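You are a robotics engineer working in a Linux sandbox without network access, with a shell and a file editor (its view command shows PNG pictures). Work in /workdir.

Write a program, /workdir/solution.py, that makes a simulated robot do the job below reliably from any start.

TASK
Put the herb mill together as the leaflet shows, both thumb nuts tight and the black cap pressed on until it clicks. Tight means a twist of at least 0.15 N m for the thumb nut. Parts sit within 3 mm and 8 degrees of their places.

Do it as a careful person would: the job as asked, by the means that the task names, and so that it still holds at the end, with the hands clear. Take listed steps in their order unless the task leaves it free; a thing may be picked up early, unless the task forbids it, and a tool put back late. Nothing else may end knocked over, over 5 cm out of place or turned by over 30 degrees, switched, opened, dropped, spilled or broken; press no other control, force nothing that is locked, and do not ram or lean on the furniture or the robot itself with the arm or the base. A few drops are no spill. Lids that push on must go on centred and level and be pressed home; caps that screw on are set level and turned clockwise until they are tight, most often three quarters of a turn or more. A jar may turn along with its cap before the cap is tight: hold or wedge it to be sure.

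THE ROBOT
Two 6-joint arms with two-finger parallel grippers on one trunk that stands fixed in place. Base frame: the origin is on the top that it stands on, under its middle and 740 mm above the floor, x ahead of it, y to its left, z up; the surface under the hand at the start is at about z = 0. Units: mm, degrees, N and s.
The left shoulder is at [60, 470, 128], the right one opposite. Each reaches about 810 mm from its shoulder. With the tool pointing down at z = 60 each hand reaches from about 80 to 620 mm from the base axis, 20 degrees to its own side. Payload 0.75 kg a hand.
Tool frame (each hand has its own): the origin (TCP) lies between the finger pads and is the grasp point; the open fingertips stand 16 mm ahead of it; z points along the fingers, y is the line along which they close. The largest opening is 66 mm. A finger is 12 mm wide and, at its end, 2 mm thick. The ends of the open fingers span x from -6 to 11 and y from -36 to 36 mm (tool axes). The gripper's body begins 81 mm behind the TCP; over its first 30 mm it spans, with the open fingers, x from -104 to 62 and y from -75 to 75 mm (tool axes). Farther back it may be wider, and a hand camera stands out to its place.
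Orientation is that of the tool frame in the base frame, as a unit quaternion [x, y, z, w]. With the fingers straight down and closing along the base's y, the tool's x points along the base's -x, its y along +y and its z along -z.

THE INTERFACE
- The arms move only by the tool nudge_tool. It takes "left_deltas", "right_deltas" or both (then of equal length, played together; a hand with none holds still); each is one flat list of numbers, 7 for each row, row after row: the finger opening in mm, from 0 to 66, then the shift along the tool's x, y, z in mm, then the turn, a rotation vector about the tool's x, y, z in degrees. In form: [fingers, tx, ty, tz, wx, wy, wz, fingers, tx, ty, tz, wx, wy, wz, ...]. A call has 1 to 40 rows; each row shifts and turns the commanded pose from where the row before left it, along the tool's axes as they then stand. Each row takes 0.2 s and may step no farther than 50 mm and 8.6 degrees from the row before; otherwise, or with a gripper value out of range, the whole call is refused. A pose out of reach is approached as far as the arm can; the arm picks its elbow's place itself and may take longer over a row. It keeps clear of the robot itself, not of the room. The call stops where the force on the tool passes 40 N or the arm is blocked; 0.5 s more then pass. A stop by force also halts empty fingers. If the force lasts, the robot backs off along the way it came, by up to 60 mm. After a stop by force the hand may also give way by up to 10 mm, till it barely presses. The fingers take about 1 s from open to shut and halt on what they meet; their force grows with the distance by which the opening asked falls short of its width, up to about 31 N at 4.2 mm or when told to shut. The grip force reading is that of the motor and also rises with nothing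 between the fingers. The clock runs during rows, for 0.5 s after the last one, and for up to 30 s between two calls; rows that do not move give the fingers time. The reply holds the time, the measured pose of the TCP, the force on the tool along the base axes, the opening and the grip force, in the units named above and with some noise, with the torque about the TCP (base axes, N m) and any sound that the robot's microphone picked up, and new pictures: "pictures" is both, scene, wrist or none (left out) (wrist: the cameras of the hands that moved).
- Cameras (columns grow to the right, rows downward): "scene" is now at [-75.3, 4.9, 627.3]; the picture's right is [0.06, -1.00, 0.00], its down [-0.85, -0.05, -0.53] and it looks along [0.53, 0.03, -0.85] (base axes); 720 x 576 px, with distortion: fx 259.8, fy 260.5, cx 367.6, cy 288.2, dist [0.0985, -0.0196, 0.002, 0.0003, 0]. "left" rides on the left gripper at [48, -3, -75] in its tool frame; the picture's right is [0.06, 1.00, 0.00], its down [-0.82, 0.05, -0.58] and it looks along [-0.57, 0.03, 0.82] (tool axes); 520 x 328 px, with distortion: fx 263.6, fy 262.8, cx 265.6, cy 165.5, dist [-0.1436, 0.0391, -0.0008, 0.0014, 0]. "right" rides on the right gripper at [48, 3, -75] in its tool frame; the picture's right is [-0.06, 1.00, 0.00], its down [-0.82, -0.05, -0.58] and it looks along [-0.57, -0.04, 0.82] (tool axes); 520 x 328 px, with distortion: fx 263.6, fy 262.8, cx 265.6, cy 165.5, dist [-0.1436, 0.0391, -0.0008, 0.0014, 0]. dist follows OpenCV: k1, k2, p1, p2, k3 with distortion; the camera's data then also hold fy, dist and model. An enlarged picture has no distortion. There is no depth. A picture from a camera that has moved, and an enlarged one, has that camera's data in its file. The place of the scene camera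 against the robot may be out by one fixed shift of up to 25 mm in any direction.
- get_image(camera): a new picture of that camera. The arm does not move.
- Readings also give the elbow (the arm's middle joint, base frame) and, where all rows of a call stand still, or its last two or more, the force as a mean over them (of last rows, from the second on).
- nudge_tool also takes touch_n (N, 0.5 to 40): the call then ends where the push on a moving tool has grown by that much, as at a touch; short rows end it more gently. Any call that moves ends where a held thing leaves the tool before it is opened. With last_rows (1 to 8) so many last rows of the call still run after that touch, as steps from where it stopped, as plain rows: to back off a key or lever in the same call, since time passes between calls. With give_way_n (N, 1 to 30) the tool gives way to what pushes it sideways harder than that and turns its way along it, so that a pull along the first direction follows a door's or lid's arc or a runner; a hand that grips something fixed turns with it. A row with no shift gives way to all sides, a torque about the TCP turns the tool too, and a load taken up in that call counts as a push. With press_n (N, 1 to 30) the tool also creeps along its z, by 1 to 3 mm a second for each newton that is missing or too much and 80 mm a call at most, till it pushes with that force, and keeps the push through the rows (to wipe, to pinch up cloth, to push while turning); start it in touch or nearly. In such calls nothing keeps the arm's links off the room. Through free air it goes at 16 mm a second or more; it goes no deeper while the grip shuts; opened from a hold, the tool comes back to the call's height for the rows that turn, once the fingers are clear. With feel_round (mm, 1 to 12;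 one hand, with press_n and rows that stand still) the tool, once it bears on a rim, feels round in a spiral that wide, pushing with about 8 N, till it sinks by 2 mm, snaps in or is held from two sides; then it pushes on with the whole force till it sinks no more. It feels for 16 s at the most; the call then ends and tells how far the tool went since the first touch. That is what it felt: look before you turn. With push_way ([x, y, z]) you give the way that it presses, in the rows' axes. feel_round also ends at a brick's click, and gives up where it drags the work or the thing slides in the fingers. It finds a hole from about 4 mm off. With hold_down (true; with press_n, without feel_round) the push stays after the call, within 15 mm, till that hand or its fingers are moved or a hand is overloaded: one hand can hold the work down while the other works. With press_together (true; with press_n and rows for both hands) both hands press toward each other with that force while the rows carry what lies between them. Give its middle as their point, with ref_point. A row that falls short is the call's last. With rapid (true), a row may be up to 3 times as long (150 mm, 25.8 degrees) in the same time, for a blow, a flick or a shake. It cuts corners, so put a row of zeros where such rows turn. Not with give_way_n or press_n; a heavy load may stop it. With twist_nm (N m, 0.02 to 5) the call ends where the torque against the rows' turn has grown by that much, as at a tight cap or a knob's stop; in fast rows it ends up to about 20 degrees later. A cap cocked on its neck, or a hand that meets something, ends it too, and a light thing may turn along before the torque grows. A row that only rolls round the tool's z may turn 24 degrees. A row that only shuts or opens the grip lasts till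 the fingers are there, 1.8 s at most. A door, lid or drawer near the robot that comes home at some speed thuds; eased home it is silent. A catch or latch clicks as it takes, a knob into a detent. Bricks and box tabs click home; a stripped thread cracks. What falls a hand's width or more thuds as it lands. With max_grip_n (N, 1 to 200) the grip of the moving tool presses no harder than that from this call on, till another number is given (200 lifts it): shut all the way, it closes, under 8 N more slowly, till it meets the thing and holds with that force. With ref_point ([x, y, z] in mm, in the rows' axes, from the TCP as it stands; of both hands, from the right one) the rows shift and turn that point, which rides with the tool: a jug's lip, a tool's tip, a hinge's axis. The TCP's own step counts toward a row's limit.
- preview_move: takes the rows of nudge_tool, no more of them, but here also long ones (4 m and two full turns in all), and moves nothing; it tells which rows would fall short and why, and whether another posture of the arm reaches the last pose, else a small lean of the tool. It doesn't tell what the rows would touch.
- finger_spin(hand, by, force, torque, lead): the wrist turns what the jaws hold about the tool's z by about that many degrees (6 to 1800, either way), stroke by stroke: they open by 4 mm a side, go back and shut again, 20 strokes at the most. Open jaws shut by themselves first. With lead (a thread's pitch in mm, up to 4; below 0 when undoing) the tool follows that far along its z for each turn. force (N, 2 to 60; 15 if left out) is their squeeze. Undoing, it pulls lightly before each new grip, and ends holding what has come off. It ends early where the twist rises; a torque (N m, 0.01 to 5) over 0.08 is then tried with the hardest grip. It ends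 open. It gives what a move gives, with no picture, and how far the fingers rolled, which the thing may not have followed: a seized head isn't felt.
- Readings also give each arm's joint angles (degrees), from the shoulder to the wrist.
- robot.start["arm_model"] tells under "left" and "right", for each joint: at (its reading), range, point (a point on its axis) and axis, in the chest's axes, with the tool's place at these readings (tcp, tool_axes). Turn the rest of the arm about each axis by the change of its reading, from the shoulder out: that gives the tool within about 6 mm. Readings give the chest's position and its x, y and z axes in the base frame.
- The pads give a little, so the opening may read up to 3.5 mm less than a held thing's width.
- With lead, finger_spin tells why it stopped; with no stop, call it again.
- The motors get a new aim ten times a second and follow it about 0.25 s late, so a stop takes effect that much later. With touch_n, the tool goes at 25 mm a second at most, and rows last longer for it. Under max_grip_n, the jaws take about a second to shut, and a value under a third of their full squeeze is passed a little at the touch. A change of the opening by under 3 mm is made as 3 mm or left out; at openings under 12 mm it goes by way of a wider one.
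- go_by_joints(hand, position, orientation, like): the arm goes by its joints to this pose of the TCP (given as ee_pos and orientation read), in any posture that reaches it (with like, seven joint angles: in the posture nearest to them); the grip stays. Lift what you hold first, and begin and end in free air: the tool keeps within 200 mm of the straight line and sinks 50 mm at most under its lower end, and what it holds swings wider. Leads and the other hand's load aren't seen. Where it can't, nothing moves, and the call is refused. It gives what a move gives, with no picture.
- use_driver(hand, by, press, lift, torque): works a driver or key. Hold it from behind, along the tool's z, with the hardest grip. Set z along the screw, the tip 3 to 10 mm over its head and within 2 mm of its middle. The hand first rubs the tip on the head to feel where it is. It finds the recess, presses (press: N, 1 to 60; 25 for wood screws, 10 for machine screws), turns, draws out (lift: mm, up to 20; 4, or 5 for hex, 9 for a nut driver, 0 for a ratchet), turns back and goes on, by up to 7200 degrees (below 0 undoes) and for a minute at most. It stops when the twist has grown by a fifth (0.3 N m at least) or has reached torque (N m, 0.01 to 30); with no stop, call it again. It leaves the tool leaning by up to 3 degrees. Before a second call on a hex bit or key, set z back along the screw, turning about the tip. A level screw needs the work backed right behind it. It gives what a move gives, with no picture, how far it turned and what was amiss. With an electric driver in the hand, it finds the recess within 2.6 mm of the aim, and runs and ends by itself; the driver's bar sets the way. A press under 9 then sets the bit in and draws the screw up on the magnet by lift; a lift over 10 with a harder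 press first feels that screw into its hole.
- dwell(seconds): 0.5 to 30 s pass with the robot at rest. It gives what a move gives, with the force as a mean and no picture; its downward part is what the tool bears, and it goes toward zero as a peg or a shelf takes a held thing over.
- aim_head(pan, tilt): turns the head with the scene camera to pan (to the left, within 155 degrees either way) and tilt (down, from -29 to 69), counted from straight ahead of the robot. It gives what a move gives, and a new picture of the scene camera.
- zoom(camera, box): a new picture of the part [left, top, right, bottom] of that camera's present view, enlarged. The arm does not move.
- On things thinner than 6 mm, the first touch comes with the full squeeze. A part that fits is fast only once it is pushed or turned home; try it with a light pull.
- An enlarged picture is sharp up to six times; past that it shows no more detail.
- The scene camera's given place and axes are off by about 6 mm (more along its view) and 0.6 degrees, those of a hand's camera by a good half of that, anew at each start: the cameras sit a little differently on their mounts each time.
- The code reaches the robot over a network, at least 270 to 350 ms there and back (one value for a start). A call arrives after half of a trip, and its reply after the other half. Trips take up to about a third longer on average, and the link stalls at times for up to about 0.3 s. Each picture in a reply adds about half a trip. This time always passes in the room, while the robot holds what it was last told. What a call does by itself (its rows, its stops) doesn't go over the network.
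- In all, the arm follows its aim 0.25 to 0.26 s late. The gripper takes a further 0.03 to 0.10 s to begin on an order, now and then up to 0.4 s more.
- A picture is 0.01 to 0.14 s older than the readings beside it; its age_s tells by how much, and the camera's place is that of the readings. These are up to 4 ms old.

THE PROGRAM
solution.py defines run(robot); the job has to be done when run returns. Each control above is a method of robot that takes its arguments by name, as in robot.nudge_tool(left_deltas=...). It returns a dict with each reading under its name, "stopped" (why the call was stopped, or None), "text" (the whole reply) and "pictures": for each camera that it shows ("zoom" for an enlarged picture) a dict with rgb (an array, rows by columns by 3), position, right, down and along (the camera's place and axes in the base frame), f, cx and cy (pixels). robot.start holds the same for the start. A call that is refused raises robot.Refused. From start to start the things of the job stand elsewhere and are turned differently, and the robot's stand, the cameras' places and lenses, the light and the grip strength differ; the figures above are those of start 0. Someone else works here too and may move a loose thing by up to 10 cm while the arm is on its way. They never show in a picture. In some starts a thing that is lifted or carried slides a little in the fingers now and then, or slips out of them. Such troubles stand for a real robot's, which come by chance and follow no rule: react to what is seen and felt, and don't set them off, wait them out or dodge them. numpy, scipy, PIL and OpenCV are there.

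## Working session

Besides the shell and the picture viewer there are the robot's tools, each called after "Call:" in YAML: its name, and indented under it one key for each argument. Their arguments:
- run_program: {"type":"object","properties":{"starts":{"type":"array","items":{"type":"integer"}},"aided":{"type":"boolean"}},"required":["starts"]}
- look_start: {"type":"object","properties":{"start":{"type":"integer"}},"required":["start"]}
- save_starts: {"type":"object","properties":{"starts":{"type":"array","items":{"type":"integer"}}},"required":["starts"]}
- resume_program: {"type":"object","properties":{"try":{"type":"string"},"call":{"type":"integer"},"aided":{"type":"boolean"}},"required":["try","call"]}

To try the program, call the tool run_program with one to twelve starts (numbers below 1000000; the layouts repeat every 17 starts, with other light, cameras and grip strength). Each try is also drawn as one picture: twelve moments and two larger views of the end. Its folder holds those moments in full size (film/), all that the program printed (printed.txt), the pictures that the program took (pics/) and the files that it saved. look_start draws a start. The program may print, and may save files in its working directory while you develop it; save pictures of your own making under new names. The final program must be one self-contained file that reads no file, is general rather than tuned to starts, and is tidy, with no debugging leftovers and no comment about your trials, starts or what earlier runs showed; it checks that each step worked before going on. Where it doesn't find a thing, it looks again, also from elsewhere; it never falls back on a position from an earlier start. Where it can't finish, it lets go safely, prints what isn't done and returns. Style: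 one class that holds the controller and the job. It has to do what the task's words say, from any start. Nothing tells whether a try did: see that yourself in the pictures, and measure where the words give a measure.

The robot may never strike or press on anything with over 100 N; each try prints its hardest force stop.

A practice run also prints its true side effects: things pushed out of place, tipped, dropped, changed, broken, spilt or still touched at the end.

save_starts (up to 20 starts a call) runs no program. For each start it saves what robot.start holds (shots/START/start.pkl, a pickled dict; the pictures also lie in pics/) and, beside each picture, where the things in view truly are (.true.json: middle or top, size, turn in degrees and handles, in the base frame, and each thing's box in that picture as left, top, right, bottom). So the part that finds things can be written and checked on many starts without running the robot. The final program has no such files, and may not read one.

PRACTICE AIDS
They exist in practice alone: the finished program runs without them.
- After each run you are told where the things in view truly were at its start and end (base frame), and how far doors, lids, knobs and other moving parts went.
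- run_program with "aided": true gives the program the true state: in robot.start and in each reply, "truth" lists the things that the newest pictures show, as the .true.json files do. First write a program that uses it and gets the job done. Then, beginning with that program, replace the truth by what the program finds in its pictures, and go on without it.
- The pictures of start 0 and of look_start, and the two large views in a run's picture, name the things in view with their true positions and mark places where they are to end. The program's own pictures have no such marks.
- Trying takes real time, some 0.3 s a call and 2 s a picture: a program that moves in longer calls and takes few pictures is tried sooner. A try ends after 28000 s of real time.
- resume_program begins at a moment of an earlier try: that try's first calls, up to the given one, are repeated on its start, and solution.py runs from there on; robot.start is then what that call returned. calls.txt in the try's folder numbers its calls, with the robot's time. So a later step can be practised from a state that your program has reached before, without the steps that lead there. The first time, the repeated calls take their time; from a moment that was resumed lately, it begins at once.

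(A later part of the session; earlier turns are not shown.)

```bash
cd /workdir/dev; kill 6854; cat src/30_vision.py src/40_arm.py
```

```text
# ----------------------------------------------------------------- vision

def new_view(rgb, pose, f, c, dist=None):
    """A picture with its lens; the tone is a log colour that edges are sought in."""
    return Record(rgb=rgb, tone=np.log(cv2.GaussianBlur(rgb.astype(np.float32), (0, 0), 0.9) + 25), pose=pose,
                  size=np.array(rgb.shape[1::-1]), f=np.array(f), c=np.array(c), dist=dist,
                  maps={}, screens=[], depth=None)


def make_view(picture):
    u, _, v = np.linalg.svd(np.array([picture["right"], picture["down"], picture["along"]], float).T)
    return new_view(picture["rgb"], frame(picture["position"], u @ v), [picture["f"], picture.get("fy", picture["f"])],
                    [picture["cx"], picture["cy"]], picture.get("dist"))


def mosaic(tiles, f):
    """Overlapping enlargements from one place as a single view with the focal length f."""
    low = np.min([-tile.c / tile.f for tile in tiles], 0) * f
    size = (np.max([(tile.size - tile.c) / tile.f for tile in tiles], 0) * f - low).astype(int).tolist()
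    rgb, weight = np.zeros((size[1], size[0], 3), np.float32), np.zeros(size[::-1], np.float32)
    for tile in tiles:
        scale = f / tile.f
        warp = np.c_[np.diag(scale), -low - scale * tile.c]
        smooth = cv2.GaussianBlur(tile.rgb.astype(np.float32), (0, 0), 0.35 / scale[0])
        piece = cv2.warpAffine(smooth, warp, size, borderMode=cv2.BORDER_REPLICATE)
        inner = np.minimum.outer(*[np.minimum(np.arange(n), np.arange(n)[::-1]) for n in tile.size[::-1]])
        share = cv2.warpAffine(inner.astype(np.float32) ** 2, warp, size) + 1e-4
        both = (share > 1) & (weight > 1)
        if both.any():
            piece *= np.median(rgb[both] + 1, 0) / np.median(piece[both] + 1, 0)
        weight += share
        rgb += (piece - rgb) * (share / weight)[..., None]
    view = new_view(np.clip(rgb, 0, 255).astype(np.uint8), tiles[0].pose, [f, f], -low)
    view.screens = tiles[0].screens
    return view


def project(view, points):
    """Pixels of points that are given in the camera's frame."""
    flat = points[..., :2] / np.maximum(points[..., 2:], 1)
    if view.dist is not None:
        k1, k2, p1, p2 = view.dist[:4]
        x, y = flat[..., 0], flat[..., 1]
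        r = np.minimum(x * x + y * y, 2.5)
        scale = 1 + k1 * r + k2 * r * r
        flat = np.stack([x * scale + 2 * p1 * x * y + p2 * (r + 2 * x * x),
                         y * scale + p1 * (r + 2 * y * y) + 2 * p2 * x * y], -1)
    return flat * view.f + view.c


def edges_toward(camera, shape, pose):
    """The indices of the edge points that are on the solid's silhouette or on a crease facing the camera."""
    rays = carry(inverse(pose), camera[:3, 3]) - shape.points
    left, right = np.sum(rays * shape.left, 1) > 0, np.sum(rays * shape.right, 1) > 0
    return np.flatnonzero((left != right) | (shape.crease & left))


def unhidden(camera, shape, pose, seen, others=()):
    for other, place in [*others, (shape, pose)]:
        back = inverse(place)
        seen = seen[~hidden(other, carry(back, camera[:3, 3]), carry(back @ pose, shape.points[seen]))]
    return seen


def outline(view, camera, shape, pose, others=()):
    """The indices of the edge points that the picture shows past the other solids."""
    seen = edges_toward(camera, shape, pose)
    points = carry(inverse(camera) @ pose, shape.points[seen])
    pixels = project(view, points)
    inside = (points[:, 2] > 15) & np.all((pixels > 3) & (pixels < view.size - 4), 1)
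    return unhidden(camera, shape, pose, seen[inside], others)


def edge_pixels(view, relative, shape, seen):
    """Pixels of edge points, the edges' normals there and the length that each stands for."""
    pixels = project(view, carry(relative, shape.points[seen]))
    along = project(view, carry(relative, shape.points[seen] + 0.5 * shape.along[seen])) - pixels
    return pixels, unit(along)[:, ::-1] * [-1, 1], 2 * norm(along) * shape.length[seen]


def edge_strength(gradient, grain=0.012):
    return np.clip((gradient - grain) / (4.2 * grain), 0, 1)


def edge_maps(view, slack):
    """For eight directions, how strong an edge lies within the slack of each pixel."""
    if slack not in view.maps:
        gx, gy = (cv2.Sobel(view.tone, cv2.CV_32F, *way) / 8 for way in ((1, 0), (0, 1)))
        xx, xy, yy = (gx * gx).sum(2), (gx * gy).sum(2), (gy * gy).sum(2)
        angle = 0.5 * np.arctan2(2 * xy, xx - yy)
        gradient = np.sqrt(xx + yy)
        grain = max(0.012, float(np.percentile(gradient[::3, ::3], 60)))
        strength = edge_strength(gradient, grain) * np.hypot(xx - yy, 2 * xy) / (xx + yy + 1e-9)
        disc = cv2.getStructuringElement(cv2.MORPH_ELLIPSE, (2 * slack + 1,) * 2)
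        maps = [cv2.GaussianBlur(cv2.dilate(strength * np.cos(angle - np.float32(k * np.pi / 8)) ** 8, disc),
                                 (0, 0), 0.5 + slack / 2) for k in range(8)]
        view.maps[slack] = np.array([maps[k] - 0.35 * maps[(k + 4) % 8] for k in range(8)], np.float16)
    return view.maps[slack]


def sweep(view, camera, shape, pose, shifts, slack, others=(), count=90):
    """How well the edges of a solid fit the picture at each of its shifts."""
    relative = inverse(camera) @ pose
    seen = edges_toward(camera, shape, pose)
    total = np.cumsum(edge_pixels(view, relative, shape, seen)[2])
    seen = seen[np.searchsorted(total, (np.arange(2 * count) * 0.618034 % 1) * total[-1])]
    seen = unhidden(camera, shape, pose, seen, others)[:count]
    if len(seen) < 14:
        return np.zeros(len(shifts))
    normals = edge_pixels(view, relative, shape, seen)[1]
    ways = np.round(np.arctan2(normals[:, 1], normals[:, 0]) * 8 / np.pi).astype(int) % 8
    points = carry(relative, shape.points[seen]).astype(np.float32)
    moves = (shifts @ camera[:3, :3]).astype(np.float32)
    maps, scores, alive = edge_maps(view, slack), np.zeros(len(shifts)), np.arange(len(shifts))
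    for stage in (slice(0, 13), slice(13, count)):
        moved = points[stage] + moves[alive, None]
        pixels = np.round(project(view, moved)).astype(int)
        u, v = (np.clip(pixels[..., k], 0, view.size[k] - 1) for k in (0, 1))
        shown = (u == pixels[..., 0]) & (v == pixels[..., 1])
        if view.depth is not None:
            shown &= moved[..., 2] < view.depth[v, u]
        scores[alive] += np.where(shown, maps[ways[stage], v, u], 0.1).sum(1) / len(seen)
        alive = np.argsort(-scores)[:max(40, len(shifts) // 12)]
    return scores


def grid(reach, step, axes=np.eye(3)[:2]):
    """A square of shifts in the plane of two axes."""
    steps = np.arange(-reach, reach + step / 2, step)
    return (steps[:, None, None] * axes[0] + steps[:, None] * axes[1]).reshape(-1, 3)


def match(view, relative, shape, seen, reach):
    """For each edge point the nearby edge in the picture; and the share that lies right on one."""
    pixels, normals, lengths = edge_pixels(view, relative, shape, seen)
    steps = np.arange(-np.ceil(2 * reach) - 2, np.ceil(2 * reach) + 3)
    profile = 0
    for aside in (-1.5, 0, 1.5):
        at = (pixels + aside * normals[:, ::-1] * [1, -1])[:, None] + steps[:, None] * normals[:, None]
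        profile = profile + cv2.remap(view.tone, at.astype(np.float32), None, cv2.INTER_LINEAR,
                                      borderMode=cv2.BORDER_REPLICATE) / 3
    gradient = norm(profile[:, 2:] - profile[:, :-2]) / 2
    before, here, after = gradient[:, :-2], gradient[:, 1:-1], gradient[:, 2:]
    offsets = steps[2:-2] + np.clip((before - after) / np.minimum(2 * (before - 2 * here + after), -1e-9), -0.5, 0.5)
    strength = edge_strength(here) * (here > before) * (here >= after)
    likely = strength * np.exp(-0.5 * (offsets / reach) ** 2)
    best = (np.arange(len(seen)), likely.argmax(1))
    weights = np.minimum(lengths, 6) / 6
    support = np.max(strength * (np.abs(offsets) < 1.5), 1)
    return Record(pixels=pixels + normals * offsets[best][:, None], normals=normals, weights=likely[best] * weights,
                  quality=np.sum(weights * support) / max(weights.sum(), 1e-9))


def fit(scene, spread, reaches=(8, 6, 4, 3, 2, 1.5, 1.5)):
    """Fit parameters, expected within the spread of zero, to the edges in the pictures.

    scene(parameters) lists (view, camera, shape, pose, solids in the way).
    """
    spread = np.array(spread, float)
    x, hessian = np.zeros(len(spread)), np.diag(spread ** -2)

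    def misses(values):
        return np.concatenate([
            np.sum((project(view, carry(inverse(camera) @ pose, shape.points[points])) - m.pixels) * m.normals, 1)
            for (view, camera, shape, pose, _), points, m in zip(scene(values), seen, found) if m])

    for stage, reach in enumerate(reaches):
        items = scene(x)
        if stage % 3 == 0:
            seen = [outline(*item) for item in items]
        found = [match(view, inverse(camera) @ pose, shape, points, reach) if len(points) > 3 else None
                 for (view, camera, shape, pose, _), points in zip(items, seen)]
        if not any(found):
            break
        miss, trust = misses(x), np.concatenate([m.weights for m in found if m])
        slopes = np.stack([(misses(x + 0.01 * way) - miss) / 0.01 for way in np.eye(len(x))], 1)
        step = np.zeros(len(x))
        for _ in range(4):
            weights = trust / (1 + ((miss + slopes @ step) / (0.4 * reach)) ** 2) / 4
            hessian = slopes.T @ (slopes * weights[:, None]) + np.diag(spread ** -2)
            step = -np.linalg.solve(hessian, slopes.T @ (weights * miss) + x / spread ** 2)
        x = x + step
    return Record(x=x, quality=[m.quality if m else 0.0 for m in found], covariance=np.linalg.inv(hessian))


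def resect(view, camera, shape, reach, others=(), spread=(20, 4)):
    """Find a camera's pose from a solid at the origin, which may appear off by reach (mm)."""
    middle = shape.points.mean(0)
    way = unit(middle - camera[:3, 3])
    pixel = norm(middle - camera[:3, 3]) / view.f[0]
    best = (-1, camera)
    if reach > 8 * pixel:
        shifts = grid(reach, 3 * pixel, unit(np.cross(way, camera[:3, :2].T)))
        for roll, nearer in product((-5, 0, 5) if reach > 20 else (0,), (-15, 0, 15) if reach > 20 else (0,)):
            trial = shifted(camera, np.r_[way * nearer, way * roll])
            scores = sweep(view, trial, shape, HOME, shifts, 3, others, 150)
            best = max(best, (scores.max(), frame(-shifts[scores.argmax()]) @ trial), key=lambda b: b[0])
    result = fit(lambda x: [(view, shifted(best[1], x), shape, HOME, others)], np.repeat(spread, 3),
                 (10, 8, 6, 5, 4, 3, 2, 1.5, 1.5))
    return Record(pose=shifted(best[1], result.x), quality=result.quality[0], covariance=result.covariance)


def cover(view, points, spacing):
    """Note in the view's depth map that the points, this far apart on a surface, hide what is behind them."""
    points = carry(inverse(view.pose), points)
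    points = points[np.argsort(-points[:, 2])[:np.sum(points[:, 2] > 15)]]
    depth = np.full(view.size[::-1], np.inf, np.float32)
    for pixel, z in zip(np.clip(project(view, points), -1e4, 1e4).round().astype(int).tolist(), points[:, 2].tolist()):
        cv2.circle(depth, pixel, int(0.7 * spacing * view.f[0] / z) + 2, z - 6, -1)
    view.depth = depth if view.depth is None else np.minimum(view.depth, depth)


def refine(view, kind, pose, others, spread=(6, 6, 0.6, 0.3, 0.3, 6), reaches=(7, 5, 4, 3, 2, 1.5), pivot=None):
    """Fit the pose of a thing, and tell how well and with what share of its edges it shows.

    The spread is that of shifts along and turns about the axes of the pivot.
    """
    shape = SHAPES[kind]
    if pivot is None:
        pivot, spread = frame(pose[:3, 3]), np.r_[spread[:5], spread[5] if period(kind, pose) else 0.01]
    relative = inverse(pivot) @ pose
    result = fit(lambda x: [(view, view.pose, shape, pivot @ shifted(HOME, x) @ relative, others)], spread, reaches)
    pose = pivot @ shifted(HOME, result.x) @ relative
    whole = unhidden(view.pose, shape, pose, edges_toward(view.pose, shape, pose))
    share = shape.length[outline(view, view.pose, shape, pose, others)].sum() / shape.length[whole].sum()
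    return Record(kind=kind, pose=pose, quality=result.quality[0], share=share, covariance=result.covariance)


def candidates(view, kind, low, high, poses, count):
    """The places between two corners on the table at which the part fits the view best."""
    cell = norm(view.pose[:3, 3] - np.r_[(low + high) / 2, 0]) / 4.5
    counts = np.ceil((high - low) / cell).astype(int)
    half = (high - low) / counts / 2
    step = 2.6 * 4.5 * cell / view.f[0]
    shifts = grid(half.max(), step)
    shifts = shifts[np.all(np.abs(shifts[:, :2]) < half + step / 2, 1)]
    found = []
    for index, stance in product(np.ndindex(*counts), poses):
        pose = frame(np.r_[low + (2 * np.array(index) + 1) * half, 0]) @ stance
        scores = sweep(view, view.pose, SHAPES[kind], pose, shifts, 2)
        for _ in range(3):
            best = shifts[scores.argmax()]
            found.append((scores.max(), frame(best) @ pose))
            scores[norm(shifts - best) < 15] = -1
    kept = []
    for _, pose in sorted(found, key=lambda entry: -entry[0]):
        if len(kept) < count and sum(norm(pose[:3, 3] - other[:3, 3]) < 15 for other in kept) < min(len(poses), 2):
            kept.append(pose)
    return kept


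def polish(view, kind, pose, reach, turns=0.0, others=(), plane=None):
    """The pose, slid and turned in a plane (the table's, if none is given), that fits the view best."""
    if plane is None:
        plane, turns = frame(carry(pose, CLOUDS[kind].mean(0))), turns * bool(period(kind, pose))
    distance = norm(view.pose[:3, 3] - plane[:3, 3])
    if view.f[0] > 2.2 * distance:
        view = mosaic([view], 1.7 * distance)
    step = 1.5 * distance / view.f[0]
    angle = max(np.degrees(1.5 * step / norm(carry(inverse(plane) @ pose, CLOUDS[kind])[:, :2]).max()), 2)
    shifts, best = grid(reach, step, plane[:3, :2].T), (-1, pose)
    for k in range(-round(turns / angle), round(turns / angle) + 1):
        trial = plane @ upright([0, 0, 0], k * angle) @ inverse(plane) @ pose
        scores = sweep(view, view.pose, SHAPES[kind], trial, shifts, 1, others, 150)
        best = max(best, (scores.max(), frame(shifts[scores.argmax()]) @ trial), key=lambda entry: entry[0])
    return Record(score=best[0], pose=best[1])

# --------------------------------------------------------------- the arms

SIDES = {"left": 1, "right": -1}
SHOULDER = np.array([60.0, 470.0, 128.0])
UPPER_ARM, FOREARM, HAND = np.array([59.55, 300.0]), 300.0, 199.7
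LINKS = np.array([(0, 0, 0), (59.55, 0, 300), (200, 0, 0), (100, 0, 0), (104.7, 0, 0), (95, 0, 0)])
FLANGE = np.array([[0.0, 0, 1], [0, 1, 0], [-1, 0, 0]])
JOINT_LOW = np.array([-62, -90, 22, -100, 15, -168])
JOINT_HIGH = np.array([76, 64, 170, 100, 116, 168])
STIFFNESS = np.array([43, 265, 227, 78, 37, 10.4])      # N m per radian


def chain(side, q):
    """The tool's pose in the base frame, with each joint's place and axis."""
    sign = SIDES[side]
    axes, place, points, ways = np.eye(3), SHOULDER * [1, sign, 1], [], []
    for way, angle, link in zip(([0, 0, -sign], [0, 1, 0], [0, 1, 0], [-sign, 0, 0], [0, 1, 0], [-sign, 0, 0]),
                                q - [0, 0, 90, 0, 0, 0], LINKS):
        points.append(place)
        ways.append(axes @ way)
        axes = axes @ turn(np.multiply(way, angle))
        place = place + axes @ link
    return Record(pose=frame(place, axes @ FLANGE), points=np.array(points), axes=np.array(ways))


def joints_for(side, poses):
    """The joint angles that give a pose in the base frame (or each of many), or that come nearest to it."""
    sign, upper = SIDES[side], norm(UPPER_ARM)
    x, y, z = np.moveaxis(poses[..., :3, 3] - HAND * poses[..., :3, 2] - SHOULDER * [1, sign, 1], -1, 0)
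    out = np.hypot(x, y)
    span = np.hypot(out, z)
    rise = np.arctan2(z, out) + np.arccos(np.clip((upper ** 2 + span ** 2 - FOREARM ** 2) / (2 * upper * span), -1, 1))
    shoulder = np.radians(heading(UPPER_ARM)) - rise
    yaw, pitch = np.arctan2(y, x), np.arctan2(upper * np.sin(rise) - z, out - upper * np.cos(rise))
    ahead, left, up = np.moveaxis(poses[..., :3, :3] @ FLANGE.T, (-2, -1), (0, 1))
    ahead, left = np.cos(yaw) * ahead + np.sin(yaw) * left, np.cos(yaw) * left - np.sin(yaw) * ahead
    ahead, up = np.cos(pitch) * ahead - np.sin(pitch) * up, np.cos(pitch) * up + np.sin(pitch) * ahead
    return np.degrees(np.stack([-sign * yaw, shoulder, pitch - shoulder + np.pi / 2, -sign * np.arctan2(left[0], -up[0]),
                                np.arccos(np.clip(ahead[0], -1, 1)), -sign * np.arctan2(ahead[1], ahead[2])], -1))


def strain(q):
    """How awkward a posture is: it grows as joints near their limits, and is infinite beyond them."""
    room = np.minimum(q - JOINT_LOW, JOINT_HIGH - q)
    return np.where(room > 0, [3, 1, 5, 1, 3, 2] * np.exp(-np.abs(room) / [3, 8, 14, 25, 9, 9]), np.inf).sum(-1)


def within_limits(q):
    return bool(strain(q) < np.inf)


def jacobian(side, q, point=(0, 0, 0)):
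    """How a point of the tool shifts (mm) and turns (degrees) for a degree of each joint."""
    arm = chain(side, q)
    return np.r_[np.radians(np.cross(arm.axes, carry(arm.pose, point) - arm.points)).T, arm.axes.T]


def gravity(side, q):
    """The torque (N m) that the arm's weight puts on each joint."""
    arm = chain(side, q)
    p = arm.points
    centres = [0.25 * p[1] + 0.75 * p[2], (p[2] + p[3]) / 2, (p[3] + p[4]) / 2, (p[4] + p[5]) / 2,
               carry(arm.pose, [-8, 0, -95])]
    torque = np.zeros(6)
    for link, (mass, centre) in enumerate(zip((0.8, 0.32, 0.41, 0.12, 0.75), centres), 2):
        torque[:link] += mass * 9.81e-3 * np.sum(arm.axes * np.cross(UP, centre - p), 1)[:link]
    return torque


def trunk_cloud():
    """Points on the camera mast and on the feet of the arms."""
    mast = lathe([(48, 0), (48, 60), (40, 60), (40, 620)], sides=16)
    feet = [lathe([(112, 0), (112, 15), (75, 15), (75, 150), (0, 170)], SHOULDER[:2] * [1, sign], 24)
            for sign in (1, -1)]
    return surface(solid([mast, *feet], 1000), 12)


TRUNK = trunk_cloud()


# ---------------------------------------------------------------- the job
```

```bash
cd /workdir/dev; cat src/50_controller.py
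```

```text
PARKED = np.array([20.0, -20.0, 70.0, 0.0, 100.0, 0.0])
ATTEMPTS = 9            # at each part
SIDE_LIMIT = 590.0      # no part of an arm goes farther than this to the side of the base


class Trouble(Exception):
    """A step did not go as it should."""


class Stuck(Trouble):
    """There seems to be no way to go on."""


class MillAssembler:
    """Controls both arms and their cameras, and assembles the mill with them."""

    def __init__(self, robot):
        self.robot = robot
        self.state = robot.start
        self.base = HOME            # the robot's base
        self.head_error = HOME      # takes the head camera's read pose to its true one
        self.things = {}            # name: Record(kind, pose) of all that stands on the table or the mill
        self.fitted = []            # the names of the parts that are in their places
        self.vacant = []            # the places at which a part was expected, but did not show from close by
        self.tried = []             # the part, the hand and its direction of each attempt at the mill
        self.last_held = np.zeros(3)    # where a part was last known to be in a hand
        self.snapped = False        # whether the microphone has picked up a click
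        self.arms = [self.new_arm(side) for side in SIDES]

    # ---------------------------------------------------------- readings

    def new_arm(self, side):
        read = self.read_pose(side)
        return Record(
            side=side, q=joints_for(side, read), aim=read, adrift=True, opening=66.0, held=None,
            mount=inverse(read) @ make_view(self.state["pictures"][side]).pose,
            errors=np.zeros(15), sightings=[], finger_fit=None, local=HOME,
            friction=np.array([[0, -0.2, -0.2, -0.7, -1.0, 0], np.zeros(6), [0.25, 0.45, 0.45, 0.15, 0.15, 0.25]]).T,
            doubt=np.tile(np.diag([0.1, 0.3, 0.12]) ** 2, (6, 1, 1)))

    def read_pose(self, side):
        return frame(self.state[side + "_ee_pos"], Rotation.from_quat(self.state[side + "_orientation"]).as_matrix())

    def call(self, control, **arguments):
        reply = getattr(self.robot, control)(**arguments)
        self.snapped |= bool(re.search(r"heard:.*(snap|click)", reply["text"]))
        if "left_ee_pos" in reply:
            self.state = reply
            for arm in self.arms:
                arm.q = joints_for(arm.side, self.read_pose(arm.side))
                if arm.held:
                    self.last_held = self.load(arm)[:3, 3]
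        return reply

    def width(self, arm):
        return self.state[arm.side + "_gripper_width"]

    def tool(self, arm, q=None, errors=None):
        """Where the tool truly is at the given or the present joint readings."""
        errors = arm.errors if errors is None else errors
        reading = chain(arm.side, (arm.q if q is None else q) + errors[3:9]).pose
        return arm.local @ frame(errors[:3]) @ self.base @ reading

    def joints(self, arm, pose):
        """The joint readings at which the tool truly has the pose."""
        return joints_for(arm.side, inverse(arm.local @ frame(arm.errors[:3]) @ self.base) @ pose) - arm.errors[3:9]

    def camera_mount(self, arm, errors=None):
        return shifted(arm.mount, (arm.errors if errors is None else errors)[9:])

    def other(self, arm):
        return self.arms[arm is self.arms[0]]

    # ------------------------------------------------------------ moving

    def lag_terms(self, arm, q, ways):
        """What each joint's lag behind its aim depends on: its load, a constant, and its way of turning."""
        load = gravity(arm.side, q)
        return np.c_[load, np.ones(6), ways * [1, 0.3 + 0.14 * abs(load[1]), 1, 1, 1, 1]]

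    def lag(self, arm, q, ways):
        return np.sum(self.lag_terms(arm, q, ways) * arm.friction, 1)

    def learn_lag(self, arm, before, ways, runs):
        """Update each joint's sag and friction from where it came to rest."""
        terms = self.lag_terms(arm, arm.q, ways)
        surprise = joints_for(arm.side, arm.aim) - arm.q - self.lag(arm, arm.q, ways)
        for j in np.flatnonzero(ways):
            moved = runs[j] > 0.6 or (arm.q[j] - before[j]) * ways[j] > 0.08
            if moved or surprise[j] * ways[j] > 0:
                doubt = arm.doubt[j] + np.diag([0, 0.05 + min(runs[j], 20) * 0.01, 0.02]) ** 2
                gain = doubt @ terms[j] / (terms[j] @ doubt @ terms[j] + 0.1 ** 2)
                arm.friction[j] += gain * (surprise[j] + (0 if moved else 0.05 * ways[j]))
                arm.doubt[j] = doubt - np.outer(gain, terms[j] @ doubt)

    def play(self, arm, aims, still=1, **options):
        """Send the arm through the aims (joint angles). Returns why it stopped, if it did."""
        rows = []
        for aim in aims:
            pose = chain(arm.side, aim).pose
            step, arm.aim = inverse(arm.aim) @ pose, pose
            shift, swing = step[:3, 3], rotvec(step)
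            count = int(max(norm(shift) / 45, norm(swing) / 8.2)) + 1
            rows += [[arm.opening, *(shift @ turn(swing * k / count) / count), *(swing / count)] for k in range(count)]
        rows += [[arm.opening, 0, 0, 0, 0, 0, 0]] * still
        for first in range(0, len(rows), 40):
            stopped = self.nudge(arm, np.ravel(rows[first:first + 40]), **options)
            if stopped:
                return stopped
        return None

    def nudge(self, arm, rows, **options):
        """Play rows of the robot's own kind. Returns why it stopped, if it did."""
        reply = self.call("nudge_tool", **{arm.side + "_deltas": rows.tolist()}, **options)
        stopped = reply["stopped"] or ("out of reach" if "out of reach" in reply["text"] else None)
        if stopped:
            arm.aim, arm.adrift = self.read_pose(arm.side), True
            arm.doubt[:, 1, 1] += 1.0
            if "left the tool" in stopped and arm.held:
                name, arm.held = arm.held.name, None
                raise Trouble(f"the {name} slipped out of the fingers")
        return stopped

    def follow(self, arm, path, push=None, free=True, still=1):
        """Follow a path of joint readings, aiming ahead of each joint by its sag and friction.

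        push is a force to be exerted at the end; free means that nothing is touched.
        """
        before, last, ways, runs, aims = arm.q, arm.q, np.zeros(6), np.zeros(6), []
        for q in path:
            moving = np.abs(q - last) > 0.04
            new_ways = np.where(moving, np.sign(q - last), ways)
            runs = runs * (new_ways == ways) + np.abs(q - last) * moving
            ways, last = new_ways, np.where(moving, q, last)
            aims.append(q + self.lag(arm, q, ways))
        if len(path) > 1:
            first = path[min(2, len(path) - 1)] - before
            aims.insert(0, before + self.lag(arm, before, 0.7 * np.sign(first) * (np.abs(first) > 0.1)))
        if push is not None:
            aims[-1] = aims[-1] + self.give(arm, push)
        stopped = self.play(arm, aims, still)
        if stopped:
            raise Trouble(f"the {arm.side} arm was stopped: {stopped}")
        if free and push is None:
            self.learn_lag(arm, before, ways, runs)

    def give(self, arm, force):
        """How far each joint's aim must lie ahead for the fingertips to exert the force."""
        torque = jacobian(arm.side, arm.q, UP * 12)[:3].T @ np.degrees(force) / 1000
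        return np.degrees(torque / STIFFNESS)

    def line(self, arm, start, end, step=8.0):
        """The joint readings along a straight line between two poses of the tool."""
        change = difference(end, start)
        count = int(max(norm(change[:3]) / step, norm(change[3:]) / 5)) + 1
        return [self.joints(arm, shifted(start, change * k / count)) for k in range(1, count + 1)]

    def slide(self, arm, pose, step=8.0, **options):
        self.follow(arm, self.line(arm, self.tool(arm), pose, step), **options)

    def settle(self, arm, pose, point=(0, 0, 0), within=0.3, height=1.5):
        """Bring a point of the tool to where the pose has it; the last bit is done with three joints."""
        for _ in range(7):
            miss = carry(pose, point) - carry(self.tool(arm), point)
            swing = norm(difference(pose, self.tool(arm))[3:])
            if norm(miss[:2]) < within and abs(miss[2]) < height and swing < 1.5:
                break
            if norm(miss[:2]) > 2.5 or abs(miss[2]) > 5 or swing > 1.5:
                self.follow(arm, [self.joints(arm, pose)])
            else:
                self.follow(arm, [arm.q + self.fine_step(arm, miss, point, abs(miss[2]) > 0.6 * height)])

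    def fine_step(self, arm, shift, point, with_shoulder=True):
        """A small shift of a point of the tool, made by the wrist and, for the height, the shoulder."""
        used = [1, 3, 4] if with_shoulder else [3, 4]
        slopes = (self.base[:3, :3] @ jacobian(arm.side, arm.q + arm.errors[3:9], point)[:3])[:len(used), used]
        step = np.zeros(6)
        step[used] = np.linalg.solve(slopes.T @ slopes + 0.05 * np.eye(len(used)), slopes.T @ shift[:len(used)])
        return step

    def set_fingers(self, arm, opening, **options):
        arm.opening = float(opening)
        self.play(arm, [], still=2, **options)

    def take_up_aim(self, arm):
        """Give the arm an absolute aim, so that the steps that follow start from a known one."""
        aim = arm.q + self.lag(arm, arm.q, np.zeros(6))
        pose = chain(arm.side, aim).pose
        try:
            self.call("go_by_joints", hand=arm.side, position=pose[:3, 3].tolist(),
                      orientation=Rotation.from_matrix(pose[:3, :3]).as_quat().tolist(),
                      like=np.insert(aim, 2, 0).tolist())
            arm.aim, arm.adrift = pose, False
        except self.robot.Refused:
            arm.adrift = True

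    # ---------------------------------------------------- keeping clear

    def surroundings(self, without=()):
        """Points on all that the hands must keep clear of."""
        clouds = [carry(thing.pose, CLOUDS[thing.kind]) for name, thing in self.things.items() if name not in without]
        cloud = np.concatenate(clouds + [carry(self.base, TRUNK)]).astype(np.float32)
        return Record(cloud=cloud, tree=cKDTree(cloud))

    def clearance(self, arm, q, room, opening=None):
        """The least distance from the arm at these readings to its surroundings and the table.

        With an opening given, the hand counts as empty and open so wide; else it counts as it is.
        """
        if not within_limits(q):
            return -99.0
        pose, links = self.tool(arm, q), chain(arm.side, q + arm.errors[3:9])
        hull = hand_hull(round(max(self.width(arm), arm.opening) if opening is None else opening))
        corners = carry(pose, hull.corners)
        forearm = links.points[2] + np.linspace(0, 1, 6)[:, None] * (links.points[4] - links.points[2])
        gaps = [hull_gap(hull, pose, room.cloud), norm(forearm[:, :2]).min() - 85, corners[:, 2].min(),
                SIDE_LIMIT - np.abs(carry(inverse(self.base), corners)[:, 1]).max(),
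                SIDE_LIMIT - 65 - np.abs(forearm[:, 1]).max()]
        if arm.held and opening is None:
            gaps.append(self.load_gap(arm.held.kind, pose @ arm.held.pose, room))
        return min(gaps)

    @staticmethod
    def load_gap(kind, pose, room, table=True):
        points = carry(pose, CLOUDS[kind][::max(1, len(CLOUDS[kind]) // 250)])
        return min(room.tree.query(points, distance_upper_bound=30)[0].min(), points[:, 2].min() if table else 30, 30)

    def swing(self, arm, start, end, step):
        """Evenly spaced readings between two postures, about the step (mm) apart at the tool."""
        reach = norm(jacobian(arm.side, (start + end) / 2)[:3] @ (end - start))
        count = int(max(reach / step, norm((end - start)[[0, 3, 4, 5]]) / (0.25 * step))) + 1
        return [start + (end - start) * k / count for k in range(1, count + 1)]

    def route(self, arm, goal, margin):
        """The shortest clear way to a posture, over raised or drawn-in postures at its two ends."""
        room = self.surroundings()
        ends = [Record(q=q, at=self.tool(arm, q)[:3, 3], gap=self.clearance(arm, q, room)) for q in (arm.q, goal)]
        checked = {}

        def clear(a, b, wanted):
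            key = (a.tobytes(), b.tobytes(), wanted)
            if key not in checked:
                checked[key] = all(self.clearance(arm, q, room) > min(
                    wanted, *[end.gap - 1.5 + 0.12 * norm(self.tool(arm, q)[:3, 3] - end.at) for end in ends])
                    for q in self.swing(arm, a, b, 14)[::-1])
            return checked[key]

        def stops(q):
            lifted = [self.joints(arm, raised(self.tool(arm, q), h)) for h in (30, 60, 100, 140, 190)]
            drawn = [p + share * (np.r_[p[0], PARKED[1:5], p[5]] - p)
                     for p in (q, lifted[1]) for share in (0.25, 0.5, 1)]
            return [q] + [p for p in lifted + drawn + [PARKED] if within_limits(p)]

        ways = sorted(([arm.q, a, b, goal] for a, b in product(stops(arm.q), stops(goal))),
                      key=lambda way: norm(np.diff(way, axis=0) * [1, 1, 1, 0.4, 0.4, 0.3]).sum())
        for wanted, (start, a, b, end) in product((margin, margin / 2, 2), ways):
            if clear(start, a, wanted) and clear(b, end, wanted) and clear(a, b, wanted):
                return [(p, q) for p, q in ((start, a), (a, b), (b, end)) if p is not q]
        raise Trouble(f"no clear way for the {arm.side} arm")

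    def travel(self, arm, goal, margin=18.0):
        """Go to a pose of the tool, or a posture, round whatever is in the way."""
        arm.local = HOME
        goal = self.joints(arm, goal) if goal.ndim == 2 else goal
        if np.abs(goal - arm.q).max() < 0.5:
            return
        if arm.adrift and self.clearance(arm, arm.q, self.surroundings()) > 15:
            self.take_up_aim(arm)
        path = []
        for start, end in self.route(arm, goal, margin):
            path += self.swing(arm, start, end, 20 if arm.held else 28)
            path.append(path[-1])
        self.follow(arm, path, still=0)

    def park(self, arm):
        if np.abs(arm.q - PARKED).max() > 4:
            self.travel(arm, PARKED.copy())

    # ----------------------------------------------------------- looking

    def look(self, arm, points=None, margin=8.0):
        """A picture from a hand's camera (the head's if arm is None), enlarged round the points."""
        if points is None:
            return self.shoot(arm)
        lens = self.lenses[arm.side if arm else "scene"]
        points = carry(inverse(self.tool(arm) @ self.camera_mount(arm) if arm else self.head_error @ lens.pose), points)
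        pixels = np.clip(project(lens, points), 0, lens.size)
        pad = margin * lens.f[0] / max(points[:, 2].mean(), 40)
        return self.shoot(arm, pixels.min(0) - pad, pixels.max(0) + pad)

    def shoot(self, arm, low=None, high=None):
        camera = arm.side if arm else "scene"
        if low is None:
            picture = self.call("get_image", camera=camera)["pictures"][camera]
        else:
            whole = self.lenses[camera].size
            size = whole * np.clip(np.max((high - low) / whole), 1 / 6, 1)
            corner = np.clip((low + high - size) / 2, 0, whole - size)
            picture = self.call("zoom", camera=camera, box=np.r_[corner, corner + size].tolist())["pictures"]["zoom"]
        view = make_view(picture)
        if arm:
            view.pose = self.tool(arm) @ self.camera_mount(arm)
            view.screens = [(finger_solid(self.width(arm)), self.tool(arm))]
        else:
            view.pose = self.head_error @ view.pose
        return view

    def panorama(self, arm, points, columns, rows):
        """Overlapping enlargements that together show the points."""
        lens = self.lenses[arm.side if arm else "scene"]
        camera = self.tool(arm) @ self.camera_mount(arm) if arm else self.head_error @ lens.pose
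        pixels = np.clip(project(lens, carry(inverse(camera), points)), 0, lens.size)
        low, step = pixels.min(0), np.ptp(pixels, axis=0) / [columns, rows]
        return [self.shoot(arm, low + step * (np.array(index) - 0.04), low + step * (np.array(index) + 1.04))
                for index in np.ndindex(columns, rows)]

    def in_the_way(self, view, place, without=()):
        """The solids that may hide something at the place from this view."""
        eye, found = view.pose[:3, 3], list(view.screens)
        for name, thing in self.things.items():
            cloud = CLOUDS[thing.kind]
            middle = carry(thing.pose, cloud.mean(0))
            share = np.clip((middle - eye) @ (place - eye) / norm(place - eye) ** 2, 0, 1)
            if name not in without and norm(eye + share * (place - eye) - middle) < norm(np.ptp(cloud, axis=0)) / 2 + 60:
                found.append((SHAPES[thing.kind], thing.pose))
        return found

    def vantages(self, arm, point, distance, leans=(0, 20, 40), margin=15.0):
        """Clear postures from which the hand's camera sees the point at this distance, above the fingers."""
        room = self.surroundings()
        ahead = arm.mount[:3, 3] * [1, 0, 1] + distance * np.array([-0.33, 0, 0.94])
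        outward = heading(point - carry(self.base, SHOULDER * [1, SIDES[arm.side], 1]))
        for aside, lean in product((0, 30, -30, 60, -60, 100, -100, 140, -140), leans):
            axes = pointing(outward + aside, lean)
            q = self.joints(arm, frame(point - axes @ ahead, axes))
            if self.clearance(arm, q, room) > margin:
                yield q

    # ------------------------------------------------------- calibration

    def find_mill(self):
        """Find the mill with the head's camera, and make it the origin."""
        self.call("aim_head", pan=0, tilt=60)
        for arm in self.arms:
            self.take_up_aim(arm)
            self.follow(arm, self.swing(arm, arm.q, PARKED, 28))
        view = self.look(None)
        self.lenses = {name: make_view(picture) for name, picture in self.robot.start["pictures"].items()}
        self.lenses["scene"] = view
        shifts, trials = grid(60, 3), []
        for x, y, yaw in product((200, 320, 440), (-120, 0, 120), (-12, 0, 12)):
            scores = sweep(view, view.pose, SHAPES["mill"], upright([x, y, 0], yaw), shifts, 1, count=150)
            trials.append((scores.max(), upright([x, y, 0] + shifts[scores.argmax()], yaw)))
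        for _, pose in sorted(trials, key=lambda trial: -trial[0])[:4]:
            close = self.look(None, carry(pose, CLOUDS["mill"]), 25)
            found = resect(close, inverse(pose) @ close.pose, SHAPES["mill"], 25)
            if found.quality > 0.45:
                self.head_error = found.pose @ inverse(close.pose)
                mill = inverse(self.head_error)
                self.base = inverse(upright(mill[:3, 3] * [1, 1, 0], heading(mill[:3, 0])))
                self.things["mill"] = Record(kind="mill", pose=HOME)
                return
        raise Trouble("the mill was not found")

    def calibrate(self, arm):
        """Learn the errors of the arm's readings from views of its fingers and of the mill."""
        postures = list(self.vantages(arm, UP * 65, 235, (0, 15, 30, 45), 25))
        postures = [q for q in postures if self.tool(arm, q)[2, 3] > 165 and abs(q[5]) < 100]
        done = [min(postures, key=lambda q: norm(q[3:] - [0, 70, 0]))]
        self.travel(arm, done[0], 25)
        self.measure_mount(arm)
        while len(arm.sightings) < 6 and len(done) < 11:
            first = len(arm.sightings) < 2
            self.sight_mill(arm, self.look(arm, CLOUDS["mill"], 45 if first else 15), 55 if first else 15)
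            if len(arm.sightings) < 6:
                done.append(max(postures, key=lambda q: min(norm(q - p) for p in done)))
                self.travel(arm, done[-1], 25)
        if len(arm.sightings) < 4:
            raise Trouble(f"the {arm.side} hand's camera does not see the mill well enough")

    def measure_mount(self, arm):
        """Find how the camera sits on the hand from the fingers at two openings."""
        shots = []
        for opening in (20, 66):
            self.set_fingers(arm, opening)
            shape = finger_solid(self.width(arm))
            shots.append((self.look(arm, carry(self.tool(arm), finger_solid(66).points), 10), shape))
        trials = [np.r_[shift + [0, 0, depth], 0, 0, 0] for shift in grid(6, 1.5) for depth in (-8, -4, 0, 4, 8)]
        shifts = -np.array(trials)[:, :3]
        scores = sum(sweep(view, arm.mount, shape, HOME, shifts, 4) for view, shape in shots)
        start = trials[scores.argmax()]
        result = fit(lambda x: [(view, shifted(arm.mount, start + x), shape, HOME, ()) for view, shape in shots],
                     [4, 4, 4, 0.4, 0.4, 1], (10, 8, 6, 5, 4, 3, 2, 1.5))
        arm.errors[9:] = start + result.x
        arm.finger_fit = (start + result.x, result.covariance + np.diag([0.4, 0.2, 0.4, 0.1, 0.1, 0.1]) ** 2)
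        return result

    def sight_mill(self, arm, view, reach):
        """Locate the camera from the mill in the view, and refit the arm's errors to all such sightings."""
        others = view.screens + [(SHAPES[t.kind], t.pose) for name, t in self.things.items()
                                 if name != "mill" and norm(t.pose[:2, 3]) < 70]
        found = resect(view, view.pose, SHAPES["mill"], reach, others)
        if found.quality > 0.45:
            noise = found.covariance + np.diag([0.4, 0.4, 0.4, 0.1, 0.1, 0.1]) ** 2
            arm.sightings.append((arm.q, found.pose, np.linalg.cholesky(np.linalg.inv(noise)).T))
            self.refit(arm)
        return found

    def refit(self, arm):
        arm.local = HOME
        mount, noise = arm.finger_fit
        trust = np.linalg.cholesky(np.linalg.inv(noise)).T

        def misses(errors):
            seen = [weight @ difference(pose, self.tool(arm, q, errors) @ self.camera_mount(arm, errors))
                    for q, pose, weight in arm.sightings]
            seen = [miss / (1 + (norm(miss) / 8) ** 2) ** 0.25 for miss in seen]
            return np.concatenate([*seen, errors[:9] / [15, 15, 2, 1.5, 1, 1, 2, 2, 2], trust @ (errors[9:] - mount)])

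        arm.errors = least_squares(misses, arm.errors, max_nfev=20).x
```

```bash
cd /workdir/dev; cat src/60_finding.py src/80_job.py
```

```text
    # ------------------------------------------------------ finding parts

    def survey(self, fallen=False):
        """Find the leaflet and the loose parts, if need be the fallen ones too, with the head's camera."""
        for arm in self.arms:
            self.park(arm)
        if "leaflet" not in self.things:
            self.find_leaflet()
        corners = [(x, y * side, z) for x, y in ((-50, 340), (170, 520), (640, 520)) for side in (1, -1) for z in (0, 70)]
        tiles = self.panorama(None, carry(self.base, corners), 3, 2)
        fine = mosaic(tiles, 1000)
        for name in self.loose():
            if not self.recognise(fine, name, 4):
                del self.things[name]
        self.search(mosaic(tiles, 450), fine, self.base[:2, 3] + [-40, -520], self.base[:2, 3] + [620, 520], fallen)

    def find_leaflet(self):
        close = self.look(None, block(100, 380, -330, 380, 0, 270).reshape(-1, 3), 0)
        stances = [upright([0, 0, 0], yaw) for yaw in range(-24, 25, 4)]
        found = max((refine(close, "leaflet", pose, [], (15, 15, 1, 0.2, 0.2, 5), (14, 10, 7, 5, 3, 2)) for pose in
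                     candidates(mosaic([close], 200), "leaflet", np.array([170, -180]), np.array([400, 220]), stances, 6)),
                    key=lambda trial: trial.quality)
        if found.quality < 0.6:
            raise Trouble("the leaflet's stand was not found, so the hands cannot keep clear of it")
        self.things["leaflet"] = found

    def loose(self):
        return [name for name in self.things if name in KIND and name not in self.fitted]

    def missing(self):
        held = [arm.held.name for arm in self.arms if arm.held]
        return [name for name in KIND if name not in self.things and name not in held]

    def recognise(self, view, name, reach):
        """Whether a thing shows at about its known place; the place is updated."""
        thing = self.things[name]
        others = self.in_the_way(view, thing.pose[:3, 3], [name])
        found = refine(view, thing.kind, polish(view, thing.kind, thing.pose, reach, 3, others).pose, others,
                       reaches=(3, 2, 2, 1.5))
        if found.share > 0.4 and found.quality > LIKENESS[thing.kind] - 0.05:
            thing.pose = raised(found.pose, (thing.pose - found.pose)[2, 3])
        return found.share < 0.4 or found.quality > LIKENESS[thing.kind] - 0.05

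    def search(self, coarse, fine, low, high, fallen, level=0.0):
        """Look for all that is missing at a level between two corners, in two scales of one picture."""
        cover(coarse, carry(self.base, TRUNK[TRUNK[:, 2] < 170]), 12)
        for shape, pose in fine.screens:
            cover(coarse, carry(pose, surface(shape, 2)), 2)
        for thing in self.things.values():
            cover(coarse, carry(thing.pose, CLOUDS[thing.kind]), SPACING[thing.kind])
        by_hand = bool(fine.screens)
        spread = (6, 6, 2.5 if by_hand else 0.6, *[3 if by_hand and fallen else 0.3] * 2, 6)
        for name in self.missing():
            kind, found, room = KIND[name], [], self.surroundings()
            for stance in stances(kind) if fallen and name in ORDER else [HOME]:
                rough = []
                poses = [upright(UP * level, yaw) @ stance for yaw in range(0, period(kind, stance) or 1, 12)]
                for pose in candidates(coarse, kind, low, high, poses, 16):
                    pose = pose if level else self.grounded(pose, fine.pose[:3, 3])
                    rough.append(polish(fine, kind, pose, 6, 8, self.in_the_way(fine, pose[:3, 3])))
                for start in sorted(rough, key=lambda trial: -trial.score)[:5]:
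                    trial = refine(fine, kind, start.pose, self.in_the_way(fine, start.pose[:3, 3]), spread,
                                   (7, 5, 3, 2, 2, 1.5) if by_hand else (3, 2, 2, 1.5))
                    trial.pose = raised(trial.pose, (start.pose - trial.pose)[2, 3])
                    cloud = carry(trial.pose, CLOUDS[kind])
                    inside = (room.tree.query(cloud)[0] < 3) & (cloud[:, 2] > cloud[:, 2].min() + 3.5)
                    if self.believable(trial) and inside.mean() < 0.12:
                        found.append(trial)
            if found:
                self.things[name] = max(found, key=lambda trial: trial.quality + 0.2 * trial.share)
                cover(coarse, carry(self.things[name].pose, CLOUDS[kind]), SPACING[kind])

    def believable(self, trial):
        doubts = sum(norm(trial.pose[:3, 3] - place) < 8 for place in self.vacant)
        return trial.share > 0.45 and trial.quality > LIKENESS[trial.kind] + 0.08 * doubts

    @staticmethod
    def grounded(pose, eye):
        """The pose, moved toward the eye up onto the mill's foot if it stands there."""
        higher = frame((eye - pose[:3, 3]) * FLOOR / eye[2]) @ pose
        return higher if -78 < higher[0, 3] < 56 and abs(higher[1, 3]) < 56 else pose

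    def search_mill(self, name):
        """Look for a part in its place on the mill, and over it."""
        kind, view = KIND[name], self.orient(None)
        others, rough = [(self.assembly(), HOME)], []
        shifts = np.concatenate([grid(3, 1.5) + UP * rise for rise in np.arange(0, SEATS[kind][1][0] + 3, 1.5)])
        places = np.unique([seat.pose[:3, 3] for seat in self.seats(name)], axis=0)
        for place, yaw in product(places, range(0, PERIOD.get(kind, 1), 8)):
            scores = sweep(view, view.pose, SHAPES[kind], upright(place, yaw), shifts, 2, others, 150)
            rough += [(scores[k], upright(place + shifts[k], yaw)) for k in np.argsort(-scores)[:3]]
        found = max((refine(view, kind, pose, others, (1.5, 1.5, 2, 5, 5, 5)) for _, pose in
                     sorted(rough, key=lambda trial: -trial[0])[:6]), key=lambda trial: trial.quality)
        if self.believable(found):
            self.things[name] = found
        else:
            self.search(mosaic([view], 500), mosaic([view], 1200), np.array([-54, -76]), np.array([54, 76]), True, PLATE)

    def search_slot(self, name):
        """Look how deep the box is in its slot, if it is there."""
        view, others = self.orient(None, carry(slot(-10), CLOUDS["box"])), [(self.assembly(), HOME)]
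        rough, shifts = [], grid(3, 1)
        for depth, yaw in product(range(-8, 89, 6), (-4, 0, 4)):
            pose = slot(depth) @ upright([0, 0, 0], yaw)
            scores = sweep(view, view.pose, SHAPES["box"], pose, shifts, 2, others, 150)
            rough.append((scores.max(), frame(shifts[scores.argmax()]) @ pose))
        found = max((refine(view, "box", pose, others, (2, 1.5, 1, 1, 2, 2)) for _, pose in
                     sorted(rough, key=lambda trial: -trial[0])[:6]), key=lambda trial: trial.quality)
        self.things.pop(name, None)
        if found.quality > 0.55:
            self.things[name] = found

    def search_by_hand(self, point, reach, fallen):
        """Look for all that is missing round a point of the table with a hand's camera. Returns whether it could."""
        def blind(q):
            eye = (self.tool(arm, q) @ arm.mount)[:3, 3]
            spots = point + grid(reach, reach / 4) + UP * 8
            return np.mean(hidden(self.assembly(), eye, spots) | hidden(SHAPES["leaflet"], *(
                carry(inverse(self.things["leaflet"].pose), p) for p in (eye, spots)))) + 0.03 * strain(q)

        for arm in self.arms[::1 if point[1] >= 0 else -1]:
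            postures = [q for q in self.vantages(arm, point, 150 + 1.5 * max(reach, 60), (-30, -15, 0, 15, 30), 25)
                        if self.tool(arm, q)[2, 3] > 125]
            if postures:
                self.park(self.other(arm))
                self.set_fingers(arm, 66)
                self.travel(arm, min(postures, key=blind))
                view = self.look(arm, point + grid(reach, reach), 15)
                self.search(mosaic([view], 190), view, point[:2] - reach, point[:2] + reach, fallen)
                return True
        return False

    def examine(self, name):
        """Look from close by at a part that was found anew, to tell for sure how it lies."""
        thing = self.things.pop(name)
        cloud = carry(thing.pose, CLOUDS[thing.kind])
        middle = cloud.mean(0) * [1, 1, 0]
        if not self.search_by_hand(middle, 15 + norm(cloud[:, :2] - middle[:2]).max(), True):
            self.things[name] = thing
        elif name not in self.things:
            self.vacant.append(thing.pose[:3, 3])

    def find_all(self, fallen=False):
        """Look for the missing parts with the hands' cameras: round the mill first, then all over the table."""
        spots = [self.base[:2, 3] + (x, y) for x in (380, 220, 530, 60) for y in (100, -100, 280, -280, 440, -440)]
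        spots.sort(key=lambda spot: norm(spot - self.last_held[:2]))
        for spot in [(100, 50), (100, -50), (0, 110), (0, -110), *spots]:
            if not set(self.missing()) & set(ORDER):
                return
            self.search_by_hand(np.r_[spot, 0], 100, fallen)

    # ------------------------------------------------------ the thumb nuts

    def roll(self, arm, rows, **options):
        """Play rows of finger opening, shift along the fingers and roll about them. Returns why it stopped."""
        for opening, shift, angle in rows:
            arm.opening, arm.aim = opening, arm.aim @ upright(UP * shift, angle)
        return self.nudge(arm, np.ravel([(opening, 0, 0, shift, 0, 0, angle) for opening, shift, angle in rows]),
                          **options)

    def start_thread(self, arm, seat):
        """Set the held nut on the middle of its stud and give it a first turn."""
        top = raised(seat, SEATS["nut"][1][0]) @ upright([0, 0, 0], STROKE / 2)
        for _ in range(4):
            self.line_up(arm, raised(top, 2))
            self.descend(arm, top[2, 3] - 0.5, 3)
            if norm((self.load(arm) - top)[:2, 3]) < 2:
                self.roll(arm, [(0, 0, STROKE / 4)] * 4)
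                self.things[arm.held.name], arm.held = Record(kind="nut", pose=top), None
                return
        raise Trouble(f"the {arm.held.name} could not be set on its stud")

    def straddle(self, arm, name, seat, grasp, stroke=STROKE):
        """Hold the open fingers round the nut, ready for a stroke. Returns its height above the seat."""
        self.set_fingers(arm, grasp.width + 6)
        view, thing = self.orient(arm), self.things[name]
        start = raised(seat, thing.pose[2, 3] - seat[2, 3])
        found = refine(view, "nut", start, view.screens + [(self.assembly(), HOME)], (1, 1, 1.5, 2, 2, 0))
        thing.pose = found.pose
        if found.quality < 0.55 or slant(found.pose) > 6 or norm((found.pose - seat)[:2, 3]) > 1.3:
            raise Trouble(f"the {name} does not sit level on its stud")
        height = found.pose[2, 3] - seat[2, 3]
        self.settle(arm, raised(seat, height + 0.5) @ upright([0, 0, 0], stroke / 2) @ grasp.pose, UP * 12, 1.5, 1.2)
        self.follow(arm, [arm.q], free=False)
        return height

    def run_down(self, arm, name, seat, grasp):
        """Turn the nut down in short strokes, with a light grip that slips once it is seated."""
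        back, forth = ([(opening, 0, 0)] + [(opening, 0, way * STROKE / 2)] * 2 + [(opening, 0, 0)]
                       for opening, way in ((grasp.width + 6, -1), (grasp.width - 2.4, 1)))
        pressing = [(0, 0, 0), (0, 4, 0), (0, 0, STROKE / 2), (0, 0, STROKE / 2), (0, -4, 0)]
        heights = []
        while len(heights) < 4 or heights[-4] - heights[-1] > 0.5:
            heights.append(self.straddle(arm, name, seat, grasp))
            if heights[-1] < 0.5:
                return
            stroke = pressing if heights[-1] > 5.6 else forth
            self.roll(arm, stroke + (back + stroke) * 3)
            if 1.3 < heights[-1] <= 5.6:
                self.roll(arm, (back + stroke) * 5)
        if heights[-1] > 1.5:
            raise Trouble(f"the {name} does not run down its stud")

    def tighten(self, arm, name, seat, grasp):
        """Turn the nut slowly with the full grip until it has twice withstood the twist."""
        withstood = 0
        for _ in range(18):
            self.straddle(arm, name, seat, grasp, 24)
            stopped = self.roll(arm, [(0, 0, 0)] * 2 + [(0, 0, 3)] * 8, twist_nm=TWIST)
            withstood = withstood + 1 if "torque" in (stopped or "") else 0
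            if stopped:
                self.set_fingers(arm, grasp.width + 6)
                self.take_up_aim(arm)
            if withstood == 2:
                return
        raise Trouble(f"the {name} does not get tight")

    def screw_on(self, name):
        """Set a nut on a free stud, unless it has caught the thread of one already, and turn it tight."""
        choices, seats = [grasp for grasp in grasps("nut") if slant(grasp.pose) > 179], self.seats(name)
        pose = self.things[name].pose
        caught = [seat for seat in seats if norm((pose - seat.pose)[:3, 3]) < 5 and slant(pose) < 6]
        if caught:
            plan = self.holds(name, caught, choices)[0]
            arm, seat, grasp = plan.arm, plan.seat.pose, plan.grasp
            self.things[name].pose = frame(pose[:3, 3], seat[:3, :3])
            self.approach(name, plan)
        else:
            arm, seat = self.carry_over(name, choices)
            grasp = arm.held.grasp
            self.start_thread(arm, seat)
        self.run_down(arm, name, seat, grasp)
        self.tighten(arm, name, seat, grasp)
        self.let_go(arm, grasp.width + 6)
        self.confirm(arm, name, seat)
```

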